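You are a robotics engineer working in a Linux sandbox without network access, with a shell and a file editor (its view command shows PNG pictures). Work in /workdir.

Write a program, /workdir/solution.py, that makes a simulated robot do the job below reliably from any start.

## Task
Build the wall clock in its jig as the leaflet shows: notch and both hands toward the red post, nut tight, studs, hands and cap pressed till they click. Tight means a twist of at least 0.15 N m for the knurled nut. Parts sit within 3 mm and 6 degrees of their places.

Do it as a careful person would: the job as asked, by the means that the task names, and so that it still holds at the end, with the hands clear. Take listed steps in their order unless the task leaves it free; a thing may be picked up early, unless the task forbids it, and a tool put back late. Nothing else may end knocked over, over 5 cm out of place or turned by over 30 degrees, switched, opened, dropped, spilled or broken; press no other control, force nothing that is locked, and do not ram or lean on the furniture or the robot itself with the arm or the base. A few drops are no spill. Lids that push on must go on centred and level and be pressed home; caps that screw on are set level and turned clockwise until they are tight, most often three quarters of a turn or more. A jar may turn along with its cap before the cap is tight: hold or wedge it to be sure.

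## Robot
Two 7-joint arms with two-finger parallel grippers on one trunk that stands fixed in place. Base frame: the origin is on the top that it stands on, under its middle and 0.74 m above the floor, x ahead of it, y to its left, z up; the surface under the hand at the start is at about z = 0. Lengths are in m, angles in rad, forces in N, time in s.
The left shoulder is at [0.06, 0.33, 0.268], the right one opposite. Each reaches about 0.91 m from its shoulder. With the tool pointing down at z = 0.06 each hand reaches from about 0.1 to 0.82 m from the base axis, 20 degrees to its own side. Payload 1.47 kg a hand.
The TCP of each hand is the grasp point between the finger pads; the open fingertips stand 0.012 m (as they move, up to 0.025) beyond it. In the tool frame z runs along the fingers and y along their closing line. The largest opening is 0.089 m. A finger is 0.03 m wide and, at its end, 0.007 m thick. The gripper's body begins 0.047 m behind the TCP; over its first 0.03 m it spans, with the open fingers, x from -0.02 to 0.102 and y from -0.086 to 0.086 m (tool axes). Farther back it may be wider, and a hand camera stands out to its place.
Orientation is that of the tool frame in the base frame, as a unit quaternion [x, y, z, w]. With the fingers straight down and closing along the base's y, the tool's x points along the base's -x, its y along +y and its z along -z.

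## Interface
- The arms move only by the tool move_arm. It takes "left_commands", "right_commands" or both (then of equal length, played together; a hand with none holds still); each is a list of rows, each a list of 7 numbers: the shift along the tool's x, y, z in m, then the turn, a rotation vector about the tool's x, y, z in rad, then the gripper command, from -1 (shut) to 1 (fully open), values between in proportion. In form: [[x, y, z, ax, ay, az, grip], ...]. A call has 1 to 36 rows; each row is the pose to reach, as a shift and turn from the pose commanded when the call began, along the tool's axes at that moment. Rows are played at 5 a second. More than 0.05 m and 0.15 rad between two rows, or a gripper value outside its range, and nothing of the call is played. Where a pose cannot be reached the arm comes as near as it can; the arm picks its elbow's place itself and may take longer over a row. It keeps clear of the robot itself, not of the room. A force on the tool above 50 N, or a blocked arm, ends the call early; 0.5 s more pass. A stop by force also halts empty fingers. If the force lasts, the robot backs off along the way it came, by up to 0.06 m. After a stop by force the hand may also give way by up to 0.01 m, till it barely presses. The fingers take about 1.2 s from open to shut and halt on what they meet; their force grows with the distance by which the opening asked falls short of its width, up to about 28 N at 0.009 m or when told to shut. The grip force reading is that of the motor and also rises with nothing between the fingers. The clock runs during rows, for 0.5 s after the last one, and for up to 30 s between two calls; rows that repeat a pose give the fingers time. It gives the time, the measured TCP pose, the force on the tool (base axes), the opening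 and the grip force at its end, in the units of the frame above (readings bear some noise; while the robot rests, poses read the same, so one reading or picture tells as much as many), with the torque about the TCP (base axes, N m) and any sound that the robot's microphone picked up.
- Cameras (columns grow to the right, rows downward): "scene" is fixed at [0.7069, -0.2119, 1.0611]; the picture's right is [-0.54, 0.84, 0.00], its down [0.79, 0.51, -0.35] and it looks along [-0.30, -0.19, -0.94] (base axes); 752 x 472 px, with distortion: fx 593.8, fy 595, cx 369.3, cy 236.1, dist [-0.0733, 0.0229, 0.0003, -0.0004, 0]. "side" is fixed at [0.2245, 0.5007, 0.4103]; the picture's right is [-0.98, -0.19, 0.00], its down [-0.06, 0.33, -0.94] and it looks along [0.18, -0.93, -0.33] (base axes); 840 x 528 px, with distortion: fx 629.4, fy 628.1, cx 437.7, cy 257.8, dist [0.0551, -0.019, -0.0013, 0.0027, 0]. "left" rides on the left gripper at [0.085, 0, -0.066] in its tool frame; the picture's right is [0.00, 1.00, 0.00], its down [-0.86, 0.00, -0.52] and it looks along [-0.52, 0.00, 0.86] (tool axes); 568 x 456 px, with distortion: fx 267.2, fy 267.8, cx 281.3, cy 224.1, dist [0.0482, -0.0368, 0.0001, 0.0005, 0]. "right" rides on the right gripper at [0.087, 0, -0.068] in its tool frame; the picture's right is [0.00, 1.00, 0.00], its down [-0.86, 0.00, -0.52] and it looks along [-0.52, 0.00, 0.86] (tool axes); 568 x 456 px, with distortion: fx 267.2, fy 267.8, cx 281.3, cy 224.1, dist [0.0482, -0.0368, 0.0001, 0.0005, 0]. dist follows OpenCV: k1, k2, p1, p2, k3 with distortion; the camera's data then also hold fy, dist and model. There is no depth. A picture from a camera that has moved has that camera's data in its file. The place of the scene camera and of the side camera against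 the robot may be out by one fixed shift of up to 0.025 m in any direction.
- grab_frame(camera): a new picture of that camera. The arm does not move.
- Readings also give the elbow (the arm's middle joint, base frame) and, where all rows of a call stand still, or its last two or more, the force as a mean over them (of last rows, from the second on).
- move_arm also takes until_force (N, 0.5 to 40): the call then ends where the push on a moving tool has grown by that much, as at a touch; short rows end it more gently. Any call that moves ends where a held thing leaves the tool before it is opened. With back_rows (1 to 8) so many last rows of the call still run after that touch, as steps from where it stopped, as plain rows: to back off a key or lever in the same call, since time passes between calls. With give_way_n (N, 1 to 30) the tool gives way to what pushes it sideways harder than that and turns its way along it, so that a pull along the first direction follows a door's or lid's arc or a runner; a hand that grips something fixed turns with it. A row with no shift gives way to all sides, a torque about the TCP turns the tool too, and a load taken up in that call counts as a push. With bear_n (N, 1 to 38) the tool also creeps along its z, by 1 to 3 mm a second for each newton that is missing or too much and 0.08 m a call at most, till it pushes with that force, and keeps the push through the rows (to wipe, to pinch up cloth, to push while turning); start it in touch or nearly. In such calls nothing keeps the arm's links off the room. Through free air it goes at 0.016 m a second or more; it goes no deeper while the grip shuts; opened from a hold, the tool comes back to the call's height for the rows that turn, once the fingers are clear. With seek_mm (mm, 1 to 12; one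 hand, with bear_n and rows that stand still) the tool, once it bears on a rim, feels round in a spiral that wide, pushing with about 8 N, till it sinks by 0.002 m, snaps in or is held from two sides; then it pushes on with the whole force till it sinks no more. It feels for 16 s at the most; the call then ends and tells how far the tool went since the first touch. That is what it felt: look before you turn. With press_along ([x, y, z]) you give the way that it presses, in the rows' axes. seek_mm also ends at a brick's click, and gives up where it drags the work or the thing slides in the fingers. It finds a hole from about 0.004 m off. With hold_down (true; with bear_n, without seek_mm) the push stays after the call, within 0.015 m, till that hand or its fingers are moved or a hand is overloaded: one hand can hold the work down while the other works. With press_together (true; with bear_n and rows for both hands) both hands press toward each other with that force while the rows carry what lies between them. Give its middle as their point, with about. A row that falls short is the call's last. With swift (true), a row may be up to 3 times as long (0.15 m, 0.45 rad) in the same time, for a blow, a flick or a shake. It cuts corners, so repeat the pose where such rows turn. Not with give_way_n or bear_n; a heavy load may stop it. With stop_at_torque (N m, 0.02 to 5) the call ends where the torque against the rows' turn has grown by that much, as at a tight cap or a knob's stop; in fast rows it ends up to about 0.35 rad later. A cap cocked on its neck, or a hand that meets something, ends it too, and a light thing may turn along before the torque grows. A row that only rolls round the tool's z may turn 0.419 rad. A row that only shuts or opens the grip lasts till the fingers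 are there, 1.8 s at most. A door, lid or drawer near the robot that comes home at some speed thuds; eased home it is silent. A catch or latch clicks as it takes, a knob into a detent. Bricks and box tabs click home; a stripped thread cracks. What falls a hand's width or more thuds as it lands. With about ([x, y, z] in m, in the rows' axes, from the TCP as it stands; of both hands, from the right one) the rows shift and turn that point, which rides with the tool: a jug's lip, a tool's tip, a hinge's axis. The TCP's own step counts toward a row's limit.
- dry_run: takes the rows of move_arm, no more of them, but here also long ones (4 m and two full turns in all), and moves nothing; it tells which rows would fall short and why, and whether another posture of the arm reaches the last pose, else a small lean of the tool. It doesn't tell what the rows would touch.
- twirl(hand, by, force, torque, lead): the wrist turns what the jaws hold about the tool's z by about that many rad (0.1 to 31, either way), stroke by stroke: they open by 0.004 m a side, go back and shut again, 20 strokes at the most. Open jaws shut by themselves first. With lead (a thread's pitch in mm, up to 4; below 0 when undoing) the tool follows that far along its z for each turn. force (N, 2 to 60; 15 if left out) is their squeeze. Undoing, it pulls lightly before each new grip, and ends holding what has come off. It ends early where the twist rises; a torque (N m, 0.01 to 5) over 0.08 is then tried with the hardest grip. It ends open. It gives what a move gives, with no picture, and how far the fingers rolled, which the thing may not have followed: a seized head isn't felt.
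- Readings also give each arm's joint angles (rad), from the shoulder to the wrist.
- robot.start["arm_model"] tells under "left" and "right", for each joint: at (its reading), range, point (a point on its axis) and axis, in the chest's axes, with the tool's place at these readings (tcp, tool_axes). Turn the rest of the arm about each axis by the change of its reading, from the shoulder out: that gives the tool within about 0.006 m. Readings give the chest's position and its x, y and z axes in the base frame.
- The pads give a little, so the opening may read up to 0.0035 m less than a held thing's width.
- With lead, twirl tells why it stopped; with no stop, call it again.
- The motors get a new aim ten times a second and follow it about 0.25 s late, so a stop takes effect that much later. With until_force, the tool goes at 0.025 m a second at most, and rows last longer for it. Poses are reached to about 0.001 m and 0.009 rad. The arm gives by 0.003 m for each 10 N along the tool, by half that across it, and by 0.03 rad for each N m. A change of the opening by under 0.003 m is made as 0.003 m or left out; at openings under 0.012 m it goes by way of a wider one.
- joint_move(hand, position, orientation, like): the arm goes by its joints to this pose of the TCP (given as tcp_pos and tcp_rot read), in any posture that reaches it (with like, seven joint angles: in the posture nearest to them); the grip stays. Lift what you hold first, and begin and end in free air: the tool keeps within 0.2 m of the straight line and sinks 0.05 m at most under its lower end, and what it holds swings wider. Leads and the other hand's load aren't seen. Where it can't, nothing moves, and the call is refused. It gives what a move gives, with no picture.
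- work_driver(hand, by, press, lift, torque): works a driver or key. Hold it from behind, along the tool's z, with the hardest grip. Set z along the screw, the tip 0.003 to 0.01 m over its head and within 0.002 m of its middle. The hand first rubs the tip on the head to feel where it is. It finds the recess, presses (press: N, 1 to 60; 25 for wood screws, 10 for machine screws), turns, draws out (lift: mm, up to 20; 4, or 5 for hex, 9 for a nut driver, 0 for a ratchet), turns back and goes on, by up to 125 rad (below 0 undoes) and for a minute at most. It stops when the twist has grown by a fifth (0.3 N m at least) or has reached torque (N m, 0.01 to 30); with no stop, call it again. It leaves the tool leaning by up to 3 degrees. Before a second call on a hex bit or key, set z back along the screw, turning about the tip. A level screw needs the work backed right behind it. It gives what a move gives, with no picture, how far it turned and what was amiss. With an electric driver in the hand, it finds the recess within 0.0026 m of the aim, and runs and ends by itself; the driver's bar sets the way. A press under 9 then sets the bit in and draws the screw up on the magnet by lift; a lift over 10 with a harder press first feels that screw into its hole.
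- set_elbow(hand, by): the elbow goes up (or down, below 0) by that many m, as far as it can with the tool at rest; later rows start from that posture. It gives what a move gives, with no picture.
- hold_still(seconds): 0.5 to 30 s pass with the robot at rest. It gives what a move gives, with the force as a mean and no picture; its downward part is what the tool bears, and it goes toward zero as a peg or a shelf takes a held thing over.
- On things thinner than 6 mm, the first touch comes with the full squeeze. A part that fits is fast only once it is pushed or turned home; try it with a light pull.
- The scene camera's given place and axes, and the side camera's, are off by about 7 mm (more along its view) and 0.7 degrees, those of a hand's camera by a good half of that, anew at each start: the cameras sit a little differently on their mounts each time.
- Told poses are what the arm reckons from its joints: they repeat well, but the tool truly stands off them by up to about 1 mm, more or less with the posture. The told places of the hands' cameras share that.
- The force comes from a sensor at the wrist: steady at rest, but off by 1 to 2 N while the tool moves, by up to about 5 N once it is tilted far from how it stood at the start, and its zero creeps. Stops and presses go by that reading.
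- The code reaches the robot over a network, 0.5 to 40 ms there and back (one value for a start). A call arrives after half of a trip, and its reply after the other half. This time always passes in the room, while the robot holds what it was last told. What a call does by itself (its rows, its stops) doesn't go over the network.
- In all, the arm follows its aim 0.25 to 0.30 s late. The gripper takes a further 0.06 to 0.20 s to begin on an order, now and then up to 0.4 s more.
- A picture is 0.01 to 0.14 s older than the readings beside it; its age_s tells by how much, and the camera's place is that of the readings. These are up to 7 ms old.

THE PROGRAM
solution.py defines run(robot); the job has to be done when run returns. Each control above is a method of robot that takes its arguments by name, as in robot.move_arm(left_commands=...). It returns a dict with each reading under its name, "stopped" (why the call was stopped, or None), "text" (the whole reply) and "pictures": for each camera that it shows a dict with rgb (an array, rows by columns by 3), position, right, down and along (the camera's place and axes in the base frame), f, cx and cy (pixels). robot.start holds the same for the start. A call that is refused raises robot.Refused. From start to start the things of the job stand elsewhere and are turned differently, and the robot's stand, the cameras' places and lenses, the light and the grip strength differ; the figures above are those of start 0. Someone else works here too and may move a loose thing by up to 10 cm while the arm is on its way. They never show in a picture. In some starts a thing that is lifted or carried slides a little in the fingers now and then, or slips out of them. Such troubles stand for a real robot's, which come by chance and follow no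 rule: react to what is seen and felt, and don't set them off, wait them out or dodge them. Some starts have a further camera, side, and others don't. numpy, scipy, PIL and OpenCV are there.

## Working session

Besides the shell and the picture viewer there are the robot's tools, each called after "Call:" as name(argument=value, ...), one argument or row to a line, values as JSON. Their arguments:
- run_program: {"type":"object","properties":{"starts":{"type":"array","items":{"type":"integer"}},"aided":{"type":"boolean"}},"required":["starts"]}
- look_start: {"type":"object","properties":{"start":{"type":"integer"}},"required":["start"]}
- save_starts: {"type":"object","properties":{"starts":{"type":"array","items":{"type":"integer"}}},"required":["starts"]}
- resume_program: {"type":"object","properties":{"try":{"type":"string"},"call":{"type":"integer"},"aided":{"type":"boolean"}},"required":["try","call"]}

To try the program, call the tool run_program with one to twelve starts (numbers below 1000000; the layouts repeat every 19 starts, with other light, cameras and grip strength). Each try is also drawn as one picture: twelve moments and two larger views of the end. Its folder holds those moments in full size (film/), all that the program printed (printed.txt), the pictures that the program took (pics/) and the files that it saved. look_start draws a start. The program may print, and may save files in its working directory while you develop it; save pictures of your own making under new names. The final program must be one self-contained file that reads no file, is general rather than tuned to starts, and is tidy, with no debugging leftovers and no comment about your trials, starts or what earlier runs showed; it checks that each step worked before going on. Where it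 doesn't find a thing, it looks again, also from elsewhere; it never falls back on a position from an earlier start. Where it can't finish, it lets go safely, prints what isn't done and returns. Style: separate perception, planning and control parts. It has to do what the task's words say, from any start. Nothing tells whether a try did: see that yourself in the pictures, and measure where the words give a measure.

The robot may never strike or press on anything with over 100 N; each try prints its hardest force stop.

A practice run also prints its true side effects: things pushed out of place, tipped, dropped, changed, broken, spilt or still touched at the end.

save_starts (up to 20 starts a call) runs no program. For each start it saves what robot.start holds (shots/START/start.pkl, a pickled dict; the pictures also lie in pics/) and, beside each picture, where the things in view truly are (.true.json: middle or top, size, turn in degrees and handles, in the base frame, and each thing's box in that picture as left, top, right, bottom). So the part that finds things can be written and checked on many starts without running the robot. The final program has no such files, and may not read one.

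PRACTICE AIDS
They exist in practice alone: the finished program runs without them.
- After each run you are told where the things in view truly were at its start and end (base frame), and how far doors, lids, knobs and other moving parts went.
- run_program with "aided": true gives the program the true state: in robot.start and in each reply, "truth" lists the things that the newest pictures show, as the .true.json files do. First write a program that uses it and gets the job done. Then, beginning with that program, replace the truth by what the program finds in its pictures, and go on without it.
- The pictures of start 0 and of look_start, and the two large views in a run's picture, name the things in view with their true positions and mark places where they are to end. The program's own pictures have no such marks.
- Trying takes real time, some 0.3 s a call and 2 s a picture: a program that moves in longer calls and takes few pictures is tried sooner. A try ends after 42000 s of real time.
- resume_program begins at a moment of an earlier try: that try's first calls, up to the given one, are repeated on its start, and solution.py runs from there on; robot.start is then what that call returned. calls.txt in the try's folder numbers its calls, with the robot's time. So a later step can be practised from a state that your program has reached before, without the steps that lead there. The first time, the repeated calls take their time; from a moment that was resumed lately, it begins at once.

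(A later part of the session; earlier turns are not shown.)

```bash
cd /workdir && cat src/22_silhouettes.py src/24_search.py
```

```text
# ----------------------------------------------------------------------------------------------------------------------
# Fitting the silhouettes of the small loose parts
# ----------------------------------------------------------------------------------------------------------------------

MISMATCH_LIMIT = 0.2


def yellowness(image):
    """Near 1 on brass, about 0.35 on wood and near 0 on grey, whatever the shade."""
    return 1 - (image[..., 2] + 3) / (image[..., 1] * 0.6 + image[..., 0] * 0.4 + 6)


class Patch:
    """The pixels round a loose part in one view, with the share of each that looks like the part."""

    def __init__(self, view, body, centre, solids):
        self.view = view
        self.scale = scale = view.scale(centre) / (unit(centre - view.eye) @ view.pose[:3, 2]) ** 0.5
        reach = (body.reach + 0.006) * scale
        middle = np.round(view.project(centre))
        steps = np.arange(-int(reach), int(reach) + 1)
        pixels = middle + np.stack(np.meshgrid(steps, steps), -1).reshape(-1, 2)
        pixels = pixels[np.linalg.norm(pixels - middle, axis=1) < reach]
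        front = view.eye + view.rays(pixels) * (np.linalg.norm(centre - view.eye) - body.reach)
        self.pixels = pixels[view.sees(front, solids, 0.001, 0.001)]
        self.usable = len(self.pixels) > 0.5 * len(pixels)
        if not self.usable:
            return
        colours = sample(cv2.GaussianBlur(view.image, (0, 0), 0.5), self.pixels)
        distance = np.linalg.norm(self.pixels - middle, axis=1) / scale
        around, within = distance > body.reach + 0.002, distance < 0.8 * body.reach
        if around.sum() < 20 or within.sum() < 12:
            self.usable = False
            return
        value = yellowness(colours)
        ground = np.percentile(value[around], 70)
        self.yellowness = np.percentile(value[within], 75)
        self.share = np.clip((value - ground) / max(self.yellowness - ground, 0.1) * 1.3 - 0.15, 0, 1)
        glint = colours[:, 1] > 1.12 * np.percentile(colours[around, 1], 90)
        self.weights = np.where(glint & (self.share < 0.6), 0.05, 1.0)

    def depth_in(self, body, pose):
        """How far each pixel lies inside the body's silhouette; below 0 outside."""
        depth = np.full(len(self.pixels), -np.inf)
        for piece in body.pieces:
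            hull = cv2.convexHull(self.view.project(place(pose, body.rings(piece))).astype("f"))[:, 0].astype(float)
            inward = unit((np.roll(hull, -1, 0) - hull)[:, ::-1] * (-1, 1) + 1e-9)
            depth = np.maximum(depth, (self.pixels @ inward.T - (hull * inward).sum(1)).min(1))
        return depth

    def errors(self, body, pose, softness):
        return (0.5 + 0.5 * np.tanh(self.depth_in(body, pose) / softness) - self.share) * self.weights

    def mismatch(self, body, pose):
        """The pixels in and next to the silhouette that contradict it, as a share of its area."""
        depth = self.depth_in(body, pose)
        wrong = np.maximum(np.abs(self.errors(body, pose, 1.0)) - 0.25, 0) / 0.75
        area = (depth > 0).sum()
        return float(wrong[depth > -5].sum() / area) if area > 0.25 * (body.reach * self.scale) ** 2 else 1.0


def fit_body(patches, body, guess, spreads=(0.004, 0.004, 0.004, 0.4, 0.4), steps=(2.5, 1.5, 1.0, 1.0, 1.0)):
    """The pose near the guess at which a body's silhouette fits the patches, and the mismatch that is left.

    `spreads` tells how far it may shift along the base's axes and tilt about its own."""
    spreads, values = np.array(spreads, float), np.zeros(5)
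    nudges = np.array([1e-4, 1e-4, 1e-4, 0.01, 0.01]) / spreads

    def pose_for(trial):
        change = trial * spreads
        return shifted(guess @ turned(np.eye(4), body.middle, (*change[3:], 0)), change[:3])

    for softness in steps:
        def errors(trial):
            return np.concatenate([patch.errors(body, pose_for(trial), softness) for patch in patches]) / 0.6

        error = errors(values)
        slope = np.stack([(errors(values + nudge * axis) - error) / nudge for nudge, axis in zip(nudges, np.eye(5))], 1)
        values -= 1.3 * np.linalg.solve(slope.T @ slope + 1.3 * np.eye(5), slope.T @ error + values)
    pose = pose_for(values)
    return pose, float(np.mean([patch.mismatch(body, pose) for patch in patches]))


def axis_pose(body, middle, axis):
    """The pose that puts a body's middle at a point and its z along an axis."""
    axis = unit(axis)
    across = unit(np.cross(Z, axis)) if abs(axis[2]) < 0.9999 else Y
    return make_pose(middle, np.array([np.cross(across, axis), across, axis]).T) @ make_pose(-body.middle)


def rest_poses(body, centre, level, propped=False):
    """The ways in which a body can rest on a level, each with the freedom left to it. A stud may be propped on its pin."""
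    turns = np.arange(12) * np.pi / 6
    standing, lying = (0.004, 0.004, 0.0007, 0.01, 0.01), (0.004, 0.004, 0.0007, 0.4, 0.01)
    if propped:
        ways = [(heading(turn) + 0.81 * Z, lying) for turn in turns]
    elif body is STUD_BODY:
        ways = [(-Z, standing)] + [(heading(turn) - 0.035 * Z, lying) for turn in turns]
    else:
        ways = [(Z, standing)]
    for axis, freedom in ways:
        pose = axis_pose(body, centre, axis)
        yield shifted(pose, (level - body.underside(pose)) * Z), freedom


def fit_cap(views, guess, solids):
    """The cap's pose near the guess, and the mismatch. Its lower parts lie in shade, so only what faces up is fitted."""
    outline = Outline(0.0012)
    if abs(guess[2, 2]) > 0.7:
        outline.circle((0, 0), CAP.radius - 0.00045, CAP.height - 0.0005)
        guess, spreads = axis_pose(CAP_BODY, place(guess, CAP_BODY.middle), Z), (0.004, 0.004, 0.0007, 1e-6, 1e-6, 1e-6)
    else:
        outline.column((0, 0), CAP.radius - 0.0002, 0.001, CAP.height - 0.001)
        arch = [(CAP.radius - 0.0002) * heading(angle) for angle in np.pi + np.linspace(-1.0, 1.0, 6)]
        for start, end in zip(arch, arch[1:]):
            outline.line(start + 0.0004 * Z, end + 0.0004 * Z).line(end + (CAP.height - 0.0004) * Z, start + (CAP.height - 0.0004) * Z)
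        guess, spreads = axis_pose(CAP_BODY, place(guess, CAP_BODY.middle), guess[:3, 2]), (0.0002, 0.004, 0.004, 0.2, 1e-6, 1e-6)
    pose, support = fit_outline(views, outline, guess, solids, spreads, 9, lambda view: 2 * view.image[..., 2], (3, 2, 1.5))
    return pose, 0.48 * (1 - support)


def hole_sign(views, pose):
    """Above 0 as far as the views show the cap's hole at the foot of this pose, below 0 if at its top."""
    signs = [0.0]
    for view, (end, way) in itertools.product(views, ((0.0, -1), (CAP.height, 1))):
        face = pose @ make_pose(end * Z)
        if way * unit(view.eye - face[:3, 3]) @ pose[:3, 2] > 0.35:
            spot, around = (sample(view.image[..., 1], view.project(place(face, points)))
                            for points in ([(0, 0, 0), *ring(0.0006, 0), *ring(0.0012, 0)], ring(0.0032, 0)))
            signs.append(-way * (0.85 - spot.min() / (np.percentile(around, 25) + 1)))
    _LOG['signs'] = signs  #DBG
    return sum(signs)


def locate_cap(views, centre, level, solids):
    """The cap may stand on either end or lie on its side. A poor fit that has drifted is begun anew where it ended."""
    for _ in range(3):
        pose, mismatch = fit_cap(views, flat_pose(*centre[:2], 0, level), solids)
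        _LOG['standing'] = mismatch  #DBG
        if mismatch > 0.06 and len(views) > 1:
            middle = place(pose, CAP_BODY.middle) * (1, 1, 0) + (level + CAP.radius) * Z
            fits = [fit_cap(views, axis_pose(CAP_BODY, middle, heading(turn)), solids) for turn in np.arange(10) * np.pi / 10]
            _LOG['lying'] = min(fit[1] for fit in fits)  #DBG
            pose, mismatch = min([(pose, mismatch)] + [(pose, mismatch + 0.012) for pose, mismatch in fits], key=lambda fit: fit[1])
        start, centre = centre, place(pose, CAP_BODY.middle)
        if mismatch < 0.06 or np.linalg.norm((centre - start)[:2]) < 0.003:
            break
    return axis_pose(CAP_BODY, centre, pose[:3, 2] * (-1 if hole_sign(views, pose) < 0 else 1)), mismatch


def locate_body(views, body, centre, level, solids, before=None):
    """The pose of a loose part near a point on a level, and the mismatch that is left. `before` is its last known pose."""
    if body is CAP_BODY:
        return locate_cap(views, centre, level, solids)
    pose, _ = next(rest_poses(body, centre, level))
    for attempt in range(3):
        patches = [Patch(view, body, place(pose, body.middle), solids) for view in views]
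        patches = [patch for patch in patches if patch.usable]
        if not patches:
            return pose, 1.0
        if attempt < 2:
            pose, _ = fit_body(patches, body, pose, (0.004, 0.004, 0.003 if len(patches) > 1 else 1e-4, 0.01, 0.01), (4, 3, 2))
    _LOG['patches'] = patches  #DBG
    centre = place(pose, body.middle)

    def best(guesses):
        rough = sorted(((*fit_body(patches, body, *guess, (3.0, 2.0)), guess[1]) for guess in guesses), key=lambda fit: fit[1])
        return min((fit_body(patches, body, pose, freedom) for pose, _, freedom in rough[:3]), key=lambda fit: fit[1])

    pose, mismatch = best(rest_poses(body, centre, level))
    if body is STUD_BODY and len(patches) > 1:
        propped = best(rest_poses(body, centre, level, propped=True))
        _LOG['propped'] = (mismatch, propped[1])  #DBG
        if propped[1] < 0.82 * mismatch:
            pose, mismatch = propped
    if (mismatch > 0.06 or body is NUT_BODY) and len(patches) > 1:
        slants = (1.2, 0.0) if body is NUT_BODY else (-0.5, 0.5)
        leaning = [axis_pose(body, centre, heading(turn) + slant * Z) for turn in np.arange(8) * np.pi / 4 for slant in slants]
        leaning = [shifted(pose, (level - body.underside(pose)) * Z) for pose in leaning] + ([] if before is None else [before])
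        askew = best((pose, (0.004, 0.004, 0.004, 0.4, 0.4)) for pose in leaning)
        _LOG['askew'] = askew  #DBG
        if askew[1] < 0.6 * mismatch - 0.005:
            return askew
    return pose, mismatch


def relocate_item(views, item, solids):
    """The pose of a loose part in new views if it still lies about where it did, and the mismatch; None if unseen."""
    patches = [patch for patch in (Patch(view, item.body, item.centre, solids) for view in views) if patch.usable]
    if not patches:
        return None
    if item.body is CAP_BODY:
        pose, mismatch = fit_cap([patch.view for patch in patches], item.pose, solids)
        return axis_pose(CAP_BODY, place(pose, CAP_BODY.middle), pose[:3, 2] * np.sign(pose[:3, 2] @ item.axis)), mismatch
    lying = item.body is STUD_BODY and abs(item.axis[2]) < 0.9
    return fit_body(patches, item.body, item.pose, (0.001, 0.001, 0.0005, 0.1 if lying else 0.01, 0.01))


# ----------------------------------------------------------------------------------------------------------------------
# Searching the bench by colour
# ----------------------------------------------------------------------------------------------------------------------

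def colour_cues(view):
    """Maps from 0 to 1 that tell how a pixel differs from the wood of the bench, whatever the light's colour."""
    tone = np.log(cv2.GaussianBlur(view.image, (0, 0), 0.6) + 4)
    area = view.open_area(0.004) * (view.image.min(-1) < 250)
    rows, columns = np.mgrid[4:len(tone):6, 4:tone.shape[1]:6].reshape(2, -1)
    ground = view.on_level(np.c_[columns, rows], 0.0)
    colours = tone[rows, columns][(area[rows, columns] > 0) & (np.linalg.norm(ground - (0.35, 0, 0), axis=1) < 0.8)]
    colours = colours if len(colours) > 50 else tone[rows, columns]
    colours = colours[colours[:, 1] >= np.percentile(colours[:, 1], 35)]
    warmth = colours[:, 0] - colours[:, 2]
    steps = np.arange(0, 1.5, 0.01)
    votes = np.exp(-0.5 * ((warmth - steps[:, None]) / 0.035) ** 2).sum(1)
    commonest = steps[np.argmax(votes * np.exp(3 * np.minimum(steps - np.median(warmth), 0.15)))]
    nearest = np.argsort(np.abs(warmth - commonest))[:len(warmth) // 5 + 1]
    red, green, blue = np.moveaxis(tone - np.median(colours[nearest], 0), -1, 0)
    cues = {"grey": (blue - red - 0.05) / 0.22, "wood": np.minimum(1 - (blue - red - 0.05) / 0.22, 2 + green / 0.7),
            "dark": -(green + 0.2) / 0.8, "pale": np.minimum((blue - red - 0.03) / 0.1, 1.5 + green / 0.6),
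            "red": (red - green - 0.15) / 0.4, "teal": (green - red - 0.2) / 0.4}
    return {name: (np.clip(cue, 0, 1) * area).astype(np.float32) for name, cue in {**cues, "seen": 1}.items()}


def ring(radius, z, count=16):
    return [(*(radius * heading(angle))[:2], z) for angle in np.arange(count) * 2 * np.pi / count]


def lattice(xs, ys, z):
    return [(x, y, z) for x in xs for y in ys]


def on_slot(part, xs):
    return [(*place(flat_pose(*part.slot), (x, 0, 0))[:2], RIDGE_TOP + 0.002) for x in xs]


# What shows where on a thing: cue, points in the thing's frame, and how far off the cue may be.
JIG_MARKS = [("grey", lattice((-0.06, -0.02, 0.02, 0.06, 0.1), (-0.06, 0.06), 0.01) + lattice((-0.06, 0.1), (-0.025, 0.025), 0.01), 0),
             ("wood", lattice((-0.05, 0.02, 0.09), (-0.09, 0.09), 0.01) + lattice((-0.09, 0.135), (-0.05, 0.05), 0.01), 0),
             ("grey", lattice((-0.03, 0, 0.03), (-0.03, 0, 0.03), 0.06), 0),
             ("red", [(*RED_POST, z) for z in (0.03, 0.05, 0.07)], 0.006)]
FACE_MARKS = [("grey", ring(0.09, 0.046), 0), ("dark", ring(0.09, 0.046), 0), ("wood", ring(0.115, 0.046), 0),
              ("red", ring(0.058, 0.046), 0.008), ("pale", ring(0.04, 0.046), 0.008)]
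BOARD_MARKS = [("wood", lattice((-0.04, 0.02), (-0.09, -0.03, 0.03, 0.09), BOARD_TOP), 0)]
SLOT_MARKS = {part: (cue, on_slot(part, xs), 0.004) for part, cue, xs in (
    (HANGER, "grey", (0.012, 0.022, 0.032)), (RUBBER, "dark", (-0.007, 0.007)),
    (HOUR, "teal", (0, 0.015, 0.035)), (MINUTE, "red", (0, 0.02, 0.04, 0.055)))}
LEAFLET_MARKS = [("pale", lattice((0.012 * LEAFLET_SLOPE,), np.linspace(-0.2, 0.2, 9), 0.012), 0.004),
                 *[("pale", lattice((z * LEAFLET_SLOPE,), np.linspace(-0.2, 0.2, 7), z), 0.008) for z in (0.08, 0.16)],
                 ("wood", lattice((-0.015,), np.linspace(-0.2, 0.2, 9), 0.0), 0),
                 ("wood", lattice((0.02 * LEAFLET_SLOPE,), (-0.23, 0.23), 0.02), 0)]


def search(views, marks, low, high, yaws, frame=np.eye(4), cell=0.005, count=3):
    """The flat poses, within a rectangle of the frame, at which a thing's marks show best: (score, pose), best first."""
    pad = int(max(np.hypot(x, y) for _, points, _ in marks for x, y, _ in points) / cell) + 2
    xs, ys = (np.arange(start - pad * cell, end + pad * cell, cell) for start, end in zip(low, high))
    grid = place(frame, np.stack(np.meshgrid(xs, ys, [0.0], indexing="ij"), -1)[:, :, 0])
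    layers = {}
    for name, points, slack in marks:
        for z in {point[2] for point in points}:
            cue, seen = (sum(view.on_grid(key, grid + z * Z, cell) for view in views) for key in (name, "seen"))
            size = 2 * round(slack / cell) + 1
            layers[name, z, slack] = cv2.dilate(cue / np.maximum(seen, 1), np.ones((size, size), np.uint8))
    best = np.zeros((2, len(xs) - 2 * pad, len(ys) - 2 * pad))
    for yaw in yaws:
        score = 1.0
        for name, points, slack in marks:
            steps = np.round(place(flat_pose(0, 0, yaw), points)[:, :2] / cell).astype(int) + pad
            score = score * (0.1 + sum(layers[name, point[2], slack][i:i + best.shape[1], j:j + best.shape[2]]
                                       for point, (i, j) in zip(points, steps)) / len(points))
        better = score > best[0]
        best[0][better], best[1][better] = score[better], yaw
    found = []
    for _ in range(count):
        i, j = np.unravel_index(np.argmax(best[0]), best[0].shape)
        found.append((best[0, i, j] / 1.1 ** len(marks), frame @ flat_pose(xs[i + pad], ys[j + pad], best[1, i, j])))
        best[0, max(i - 8, 0):i + 9, max(j - 8, 0):j + 9] = 0
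    return found


def best_fit(views, outline, guesses, spreads, solids=()):
    """The guess that, once fitted, is borne out best, and the share of its edges that was found."""
    fits = [fit_outline(views, outline, guess, solids, spreads, reach=12, reaches=(6, 4, 2.5)) for guess in guesses]
    pose = max(fits, key=lambda fit: fit[1])[0]
    return fit_outline(views, outline, pose, solids, spreads)


def find_leaflet(views, jig, solids):
    guesses = search(views, LEAFLET_MARKS, (0.1, -0.3), (0.4, 0.3), np.radians(np.arange(-30, 31, 2)), jig, count=4)
    foot = Outline(0.006).line((0, -LEAFLET_HALF_WIDTH, 0.003), (0, LEAFLET_HALF_WIDTH, 0.003))
    pose, support = best_fit(views, foot, [pose for _, pose in guesses], (0.02, 1e-6, 1e-6, 1e-6, 1e-6, 0.1), solids)

    def edge_step(trial):
        """How much paler it is just inside the side edges than just outside."""
        points = place(trial, lattice((0,), (-1, 1), 0))[:, None] - trial[:3, 3]
        rise = place(trial, [(z * LEAFLET_SLOPE, 0, z) for z in np.arange(0.01, 0.08, 0.005)])
        inside, outside = (rise + points * (LEAFLET_HALF_WIDTH + offset) for offset in (-0.003, 0.005))
        return sum(np.sum((sample(view.cues["pale"], view.project(inside)) - sample(view.cues["pale"], view.project(outside)))
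                          * (sample(view.cues["seen"], view.project(outside)) > 0.9)) for view in views)

    return max((pose @ flat_pose(0, y) for y in np.arange(-0.15, 0.15, 0.003)), key=edge_step), support


def find_board(views, jig, low, high, solids, parts, before=None):
    """The pose of the board on which these parts lie, and the share of its edges that was found."""
    marks = BOARD_MARKS + [SLOT_MARKS[part] for part in parts if part in SLOT_MARKS]
    turns = np.radians(np.arange(0, 360, 3)) if before is None else yaw_of(inverse(jig) @ before) + np.radians(np.arange(-45, 46, 2))
    guesses = [pose for _, pose in search(views, marks, low, high, turns, jig, count=2)]
    if before is not None:  # the few parts that are left tell less about it
        guesses += [before] + [shifted(pose, offset) for pose in guesses for offset in ring(0.007, 0, 4)]
    return best_fit(views, board_outline(), guesses, (0.01, 0.01, 1e-6, 1e-6, 1e-6, 0.1), solids)


def find_face(views, jig, low, high, solids):
    guesses = [shifted(pose, (STAND_TOP + FACE_THICKNESS) * Z) for _, pose in search(views, FACE_MARKS, low, high, [0.0], jig)]
    disc, _ = best_fit(views, disc_outline(), guesses, (0.01, 0.01, 0.001, 1e-6, 1e-6, 1e-6), solids)
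    return fit_face(views, turn_to_notch(views, disc, solids), solids)


def turn_to_notch(views, face, solids):
    """The pose of a face turned so that its x points to the notch."""
    turns = np.radians(np.arange(0, 360, 0.5))
    rim = np.stack([np.cos(turns), np.sin(turns), 0 * turns], 1)
    marks = np.zeros((2, len(turns)))
    for view in views:
        spots = [place(face, radius * rim) for radius in (0.0975, 0.08 - 0.0044, 0.08 + 0.0044, 0.08)]
        seen = np.all(view.sees(spots, solids), 0)
        edge, inner, outer, hole = np.log(sample(view.image, view.project(spots))[..., 0] + 20)
        notch = ndimage.uniform_filter1d(edge, 7, mode="wrap")
        notch -= np.maximum(np.roll(notch, 12), np.roll(notch, -12))
        ringed = ndimage.uniform_filter1d(np.minimum(inner, outer) - hole, 5, mode="wrap")
        marks += seen * np.roll(seen, 12) * np.roll(seen, -12) * np.maximum([notch, ringed], 0)
    score = marks[0] + sum(np.roll(marks[1], quarter * len(turns) // 4) for quarter in range(4))
    return face @ flat_pose(0, 0, turns[np.argmax(score)])


def fit_face(views, guess, solids, spreads=(0.003, 0.003, 0.001, 0.003, 0.003, 0.03), reach=0):
    return fit_outline(views, face_outline(), guess, solids, spreads, reach)


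def brass_cue(colours, seen, cell):
    """How much yellower a small spot is than its surroundings."""
    cue = cv2.GaussianBlur(yellowness(colours), (0, 0), 0.7)
    window = np.ones((round(0.034 / cell) | 1,) * 2, np.uint8)
    ground = cv2.dilate(np.where(seen, cv2.erode(np.where(seen, cue, 9), window), -9), window)
    return cv2.GaussianBlur(np.minimum(cue - np.maximum(ground, 0.3), 0.45) * seen, (0, 0), 0.003 / cell)


def cap_cue(colours, seen, cell):
    """How much whiter a disc of the cap's size is than anything round it."""
    cue = np.log(colours[..., 2] + 10)
    radius = np.hypot(*np.mgrid[-6:7, -6:7]) * cell
    inside = cv2.erode(cue, (radius < 0.0035).astype(np.uint8))
    around = cv2.dilate(np.where(seen, cv2.blur(cue, (3, 3)), 0), (np.abs(radius - 0.011) < 0.0012).astype(np.uint8))
    return cv2.dilate(np.clip(inside - around, -0.05, 0.3), np.ones((2, 2), np.uint8))


def part_cue(part, colours, seen, cell):
    """How much a spot stands out from the surface round it in the way that a flat part does."""
    filled = np.where(seen[..., None], colours, np.median(colours[seen], 0) if seen.any() else 0)
    ground = cv2.medianBlur(filled.astype(np.uint8), round(0.05 / cell) | 1)
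    red, green, blue = np.moveaxis(np.log((colours + 10) / (ground + 10.0)), -1, 0)
    odd = np.max([np.hypot(red - green, blue - green) / 0.25 - 0.3, green / 0.3 - 0.6, -green / 0.5 - 1.6], 0)
    redness = np.log((colours[..., 0] + 10) / (colours[..., 1] + 10))
    own = {HANGER: (0.45 - np.abs(redness)) / 0.15, RUBBER: -green / 0.5 - 0.5, BRASS: (yellowness(colours) - 0.3) / 0.15,
           HOUR: -redness / 0.4 - 0.3, MINUTE: redness / 0.35 - 1.7}[part]
    return np.clip(np.minimum(odd, own), 0, 1)


def cue_map(views, grid, cue, solids):
    """A cue at the points of a square grid, averaged over the views that see them."""
    cell = np.linalg.norm((grid[1, 0] - grid[0, 0])[:2])
    coarse = grid[1::3, 1::3]
    total, count = np.zeros((2, *grid.shape[:2]))
    for view in views:
        seen = view.sees(coarse, solids, 0.004, 0.002) & (np.linalg.norm(coarse - view.eye, axis=-1) < 0.5)
        seen = cv2.resize(seen.astype("f"), grid.shape[1::-1]) > 0.99
        weight = seen / np.linalg.norm(grid - view.eye, axis=-1) ** 2
        total += weight * cue(sample(view.image, view.project(grid)), seen, cell)
        count += weight
    return total / (count + 2)


def peaks(strength, least):
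    """The places of the peaks of a map, the highest first."""
    places = np.argwhere((strength == ndimage.maximum_filter(strength, 11)) & (strength > least))
    return sorted(map(tuple, places), key=lambda index: -strength[index])


def match_part(views, grid, solids, part):
    """The poses on the surface of a grid at which a flat part's shape stands out, the best first."""
    oddness = cue_map(views, grid + 0.003 * Z, partial(part_cue, part), solids)
    down, across = (grid[1, 0] - grid[0, 0]) * (1, 1, 0), (grid[0, 1] - grid[0, 0]) * (1, 1, 0)
    steps = np.arange(-int(0.06 / np.linalg.norm(down)), int(0.06 / np.linalg.norm(down)) + 1)
    offsets = steps[:, None, None] * down + steps[:, None] * across
    yaws, scores = np.radians(np.arange(0, 360, 6)) if part.blade else [0.0], []
    for yaw in yaws:
        x, y, _ = np.moveaxis(place(flat_pose(*part.middle[:2], -yaw), offsets), -1, 0)
        inside, around = (part.margin(x, y) < 0) & (np.hypot(x, y) > part.hole), np.abs(part.margin(x, y) - 0.005) < 0.002
        scores.append(cv2.filter2D(oddness, -1, inside / inside.sum() - around / around.sum(), borderType=cv2.BORDER_CONSTANT))
    best, turns = np.max(scores, 0), np.argmax(scores, 0)
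    _LOG['odd'] = (oddness, best); log('match', np.round([best[index] for index in peaks(best, 0.1)[:5]], 2))  #DBG
    return [flat_pose(*grid[index][:2], yaws[turns[index]], grid[index][2]) @ flat_pose(-part.middle[0], 0) for index in peaks(best, 0.2)]


def locate_part(views, guess, solids, part):
    """The pose of a flat part that may lean, or lie end for end or overturned, and the share of its edges that was found."""
    spreads = (0.004, 0.004, 0.005, 0.05 if part.blade else 0.15, 0.15, 0.1 if part.blade else 1e-6)
    guesses = [guess, guess @ flat_pose(2 * part.middle[0], 0, np.pi)] if part is HANGER else [guess]
    guesses += [guess @ make_pose(part.height * Z, np.pi * X)] * (part in (HOUR, MINUTE))
    guesses += [guess @ make_pose(0.004 * Z, 0.35 * heading(yaw)) for yaw in np.arange(6) * np.pi / 3] * (not part.blade)
    fits = [best_fit(views, part_outline(part, trial[2, 2] < 0), [trial], spreads, solids) for trial in guesses]
    log('fits', [round(fit[1], 2) for fit in fits])  #DBG
    return max(fits, key=lambda fit: fit[1])


def locate_seated(views, seat, solids, part):
    """The pose of a part on the shaft, where it may be turned or hang cocked, and the share of its edges that was found."""
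    spreads = (0.001, 0.001, 0.002, 1e-6, *((0.05, 0.08) if part.blade else (1e-6, 1e-6)))
    fits = [fit_outline(views, part_outline(part), seat, solids, spreads, 4)]
    if fits[0][1] < 0.55:
        turns = np.arange(45) * np.pi / 22.5 if part.blade else [0.0]
        guesses = [seat @ flat_pose(0, 0, turn, lift) @ make_pose(turn=45 * lift * bool(part.blade) * Y)
                   for turn in turns for lift in (0.0, 0.004, 0.008, 0.012)]
        others = [fit_outline(views, part_outline(part), guess, solids, spreads, 4) for guess in guesses]
        fits += [fit for fit in others if fit[1] > 0.55]
    return max(fits, key=lambda fit: fit[1])


def shows_rubber(view, pose):
    """Whether the rubber washer lies at this pose: its edges show there, and it is far darker than the rest."""
    pose, support = fit_outline([view], part_outline(RUBBER), pose, (), (0.002, 0.001, 0.002, 0.03, 0.1, 1e-6), 4, margin=0.0)
    shade = np.median(sample(view.image, view.project(place(pose, ring(0.0075, RUBBER.height)))))
    log('rubber', support, shade / np.median(view.image))  #DBG
    return support > 0.3 and shade < 0.45 * np.median(view.image)


def find_items(views, grid, solids, wanted, known):
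    """Those of the wanted bodies that the views show on the surface of the grid, apart from the known items.

    Clear finds are taken as they come, doubtful ones afterwards and the best of them first."""
    wanted, found, candidates = list(wanted), [], []

    def enter(item, mismatch, limit):
        if mismatch < limit and item.body in wanted and distance_to(solids + [other.ball for other in known + found], item.centre) > 0:
            log('found', item.body.name, mm(item.centre), item.axis, mismatch)  #DBG
            found.append(item)
            wanted.remove(item.body)

    for cue, height, bodies in ((brass_cue, 0.006, (STUD_BODY, NUT_BODY)), (cap_cue, CAP.height, (CAP_BODY,))):
        if set(bodies).isdisjoint(wanted):
            continue
        for index in peaks(cue_map(views, grid + height * Z, cue, solids), 0.06)[:18]:
            spot = grid[index] + height * Z
            if set(bodies).isdisjoint(wanted) or distance_to([item.ball for item in known + found], spot) < 0.004:
                continue
            nearest = sorted((view for view in views if view.sees(spot[None], solids, 0.006, 0.002)[0]),
                             key=lambda view: np.linalg.norm(view.eye - spot))[:3]
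            fits = [(*locate_body(nearest, body, spot, spot[2] - height, solids), body) for body in bodies]
            pose, mismatch, body = min(fits, key=lambda fit: fit[1])
            candidates.append((Item(body, pose), mismatch))
            enter(*candidates[-1], MISMATCH_LIMIT / 2)
    for item, mismatch in sorted(candidates, key=lambda candidate: candidate[1]):
        enter(item, mismatch, MISMATCH_LIMIT)
    return found
```

```bash
cd /workdir; ls; wc -l src/*.py; cat dev/build.py; cat dev/ed.py
```

```text
dev
pics
runs
shots
solution.py
src
start0
view
   178 src/00_head.py
   205 src/10_models.py
   341 src/20_perception.py
   198 src/22_silhouettes.py
   269 src/24_search.py
   223 src/30_planning.py
   191 src/32_bench.py
   254 src/34_grasps.py
   188 src/40_control.py
   263 src/45_rig.py
   279 src/47_scout.py
   593 src/50_job.py
    43 src/60_debug.py
  3225 total
import sys, glob, re
args=sys.argv[1:]
final='final' in args
extra=[a for a in args if a.endswith('.py')]
text=''.join(open(f).read() for f in sorted(glob.glob('/workdir/src/*.py')))
for e in extra: text+='\n'+open(e).read()
if final:
    text=''.join(l for l in text.splitlines(True) if '#DBG' not in l).rstrip()+'\n'
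open('/workdir/solution.py' if 'lib' not in args else '/workdir/dev/sol.py','w').write(text)
if not extra and not final: open('/workdir/dev/sol.py','w').write(text)
compile(text,'solution','exec')
def sub(p,*pairs):
    s=open('/workdir/src/'+p).read()
    for a,b in zip(pairs[::2],pairs[1::2]):
        assert s.count(a)==1,(p,a,s.count(a)); s=s.replace(a,b)
    open('/workdir/src/'+p,'w').write(s)
```

```bash
cd /workdir; grep -n "name\b\|filter" src/*.py | grep -v "^src/60_" | head -150
```

```text
src/10_models.py:30:    name: str
src/10_models.py:79:    name: str
src/20_perception.py:228:def fit_outline(views, outline, guess, solids=(), spreads=(0.004, 0.004, 0.001, 0.001, 0.001, 0.05), reach=0, filter=None,
src/20_perception.py:231:    edge_sets = [Edges(view, outline, guess, solids, filter and filter(view), margin) for view in views]
src/24_search.py:23:    return {name: (np.clip(cue, 0, 1) * area).astype(np.float32) for name, cue in {**cues, "seen": 1}.items()}
src/24_search.py:61:    for name, points, slack in marks:
src/24_search.py:63:            cue, seen = (sum(view.on_grid(key, grid + z * Z, cell) for view in views) for key in (name, "seen"))
src/24_search.py:65:            layers[name, z, slack] = cv2.dilate(cue / np.maximum(seen, 1), np.ones((size, size), np.uint8))
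src/24_search.py:69:        for name, points, slack in marks:
src/24_search.py:71:            score = score * (0.1 + sum(layers[name, point[2], slack][i:i + best.shape[1], j:j + best.shape[2]]
src/24_search.py:131:        notch = ndimage.uniform_filter1d(edge, 7, mode="wrap")
src/24_search.py:133:        ringed = ndimage.uniform_filter1d(np.minimum(inner, outer) - hole, 5, mode="wrap")
src/24_search.py:188:    places = np.argwhere((strength == ndimage.maximum_filter(strength, 11)) & (strength > least))
src/24_search.py:202:        scores.append(cv2.filter2D(oddness, -1, inside / inside.sum() - around / around.sum(), borderType=cv2.BORDER_CONSTANT))
src/24_search.py:248:            log('found', item.body.name, mm(item.centre), item.axis, mismatch)  #DBG
src/40_control.py:40:    def reading(self, name):
src/40_control.py:41:        return np.array(self.reply[f"{self.side}_{name}"], float)
src/45_rig.py:66:    def reach(self, chains, place_name, **options):
src/45_rig.py:69:            raise Trouble(f"the arm found no way to {place_name}")
src/45_rig.py:85:    def view(self, name='v'):
src/45_rig.py:88:        _snap(self, name)  #DBG
src/45_rig.py:100:    def look_at(self, target, distance, azimuths=ALL_ROUND, elevations=(1.3,), name='v'):
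src/45_rig.py:108:                return self.view(name)
src/45_rig.py:111:    def look_twice(self, target, distance, elevations, name='v'):
src/45_rig.py:113:        first = self.look_at(target, distance, ALL_ROUND, elevations, name)
src/45_rig.py:116:        second = self.look_at(target, distance, other_sides(first, target), elevations, name)
src/45_rig.py:154:            raise Trouble(f"the fingers met something above the {thing.name}")
src/45_rig.py:173:            raise Trouble(f"the fingers missed the {thing.name}")
src/45_rig.py:191:            raise Trouble(f"the {load.thing.name} turned in the fingers")
src/45_rig.py:193:        raise Trouble(f"the {load.thing.name} slipped out of the fingers")
src/45_rig.py:229:            log('  insert', self.load.thing.name, 'offset', mm(landed[:2, 3]), round(np.degrees(yaw_of(landed)), 2), 'stop', mm(height), touched)  #DBG
src/45_rig.py:239:        raise Trouble(f"the {self.load.thing.name} did not go on")
src/47_scout.py:14:        overview = rig.look_at(place(bench.jig, (0.02, 0, 0.11)), 0.24, elevations=(1.4, 1.2), name='over')
src/47_scout.py:22:            views.append(rig.look_at(target, 0.19, azimuths, (1.3, 1.05) if quarter % 2 else (0.95, 1.2), name='jig'))
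src/47_scout.py:110:        log('missing', [body.name for body in self.missing])  #DBG
src/47_scout.py:119:            views, corner = self.rig.look_twice(middle, 0.17, (1.25, 1.05), name='stray'), place(inverse(bench.jig), middle)[:2] - 0.06
src/47_scout.py:125:            log('stray', part.name, mm(place(inverse(bench.jig), pose[:3, 3])), pose[:3, 2], support, in_sight, mm(bench.gap_under(part, pose)))  #DBG
src/47_scout.py:147:        raise Trouble(f"a {thing.name} was not found")
src/47_scout.py:160:        views = self.rig.look_twice(item.centre, 0.15, (1.1, 1.35, 0.8), name='inspect')
src/47_scout.py:167:            views += filter(None, [self.rig.look_at(item.centre, 0.15, azimuths, (0.8,), name='inspect')])
src/47_scout.py:169:        log('inspect', item.body.name, len(views), mm(place(pose, item.body.middle) - item.centre), pose[:3, 2], mismatch)  #DBG
src/47_scout.py:182:            views = self.rig.look_twice(bench.face[:3, 3] + 0.006 * Z, 0.21, (1.3, 1.1), name='face')
src/47_scout.py:206:        views = self.rig.look_twice(bench.shaft[:3, 3] + (SHAFT_TIP + 0.003) * Z, 0.135, (1.0, 1.2, 0.85), name='shaft')
src/47_scout.py:218:        log('seated', part.name, mm(place(inverse(seat), pose[:3, 3])), np.degrees(turn_of(inverse(seat) @ pose)), support)  #DBG
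src/47_scout.py:255:        log('in hand', part.name, np.degrees(turn_of(inverse(expected) @ pose)), np.round([fit[1] for fit in fits], 2))  #DBG
src/47_scout.py:267:            view = self.rig.look_at(place(pose, head.middle), 0.14, azimuths, (1.1, 1.3), name='stud')
src/50_job.py:168:            raise Trouble(f"the {item.body.name} has moved")
src/50_job.py:182:            raise Trouble(f"the fingers cannot get at a {item.body.name}")
src/50_job.py:216:        raise Trouble(f"no {body.name} could be taken")
src/50_job.py:234:            raise Trouble(f"the arm found no way to the {part.name}")
src/50_job.py:238:        log('part', part.name, mm(place(inverse(guess), pose[:3, 3])), np.degrees(yaw_of(inverse(guess) @ pose)), support, 'lean', np.degrees(np.arccos(-grasps[index].tool[2, 2])), 'cost', grasps[index].cost, later[index])  #DBG
src/50_job.py:243:            raise Trouble(f"the {part.name} has moved")
src/50_job.py:290:                raise Trouble(f"the {part.name} had to be turned first")
src/50_job.py:310:        raise Trouble(f"the {part.name} does not lie on its seat")
src/50_job.py:315:            raise Trouble(f"the {part.name} does not point to the red post")
src/50_job.py:332:        askew, straight = ways[rig.reach([[shifted(way[0], 0.05 * Z)] for way in ways], f"the {part.name}")]
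src/50_job.py:382:        dial, support = self.scout.measure_dial(self.rig.look_twice(bench.jig[:3, 3] + 0.11 * Z, 0.18, (1.3, 1.1), name='dial'))
src/50_job.py:428:            self.faults.append(f"the {part.name} does not point to the red post")
src/50_job.py:439:        if not self.click(f"the {part.name}", tools, opening, top):
src/50_job.py:447:    def click(self, name, tools, opening, point, share=0.0):
src/50_job.py:453:            self.faults.append(f"{name} did not click")
src/50_job.py:454:            log('UNCLICKED', name)  #DBG
src/50_job.py:558:            log('DROPPED', thing.name, 'at', mm(place(inverse(self.bench.jig), point)))  #DBG
src/50_job.py:559:            self.arm.wait(2); self.arm.set_opening(0.03); rig.look_twice(point * (1, 1, 0) + 0.04 * Z, 0.24, (1.35, 1.1), name='dropped'); _tell(rig, thing, make_pose(point))  #DBG
src/50_job.py:572:        for number, (name, step) in enumerate(steps):
src/50_job.py:574:            _save(self, number, name)  #DBG
src/50_job.py:580:                    log('TROUBLE', name, trouble, '' if isinstance(trouble, Trouble) else traceback.format_exc())  #DBG
src/50_job.py:584:                    if attempt == 5 and number > 0 and name != 'the clock face': log('SKIPPED', name); print('SKIPPED', name, trouble); break  #DBG
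src/50_job.py:586:                        return self.faults + [f"{name}: {trouble}"] + [later for later, _ in steps[number + 1:]]
```

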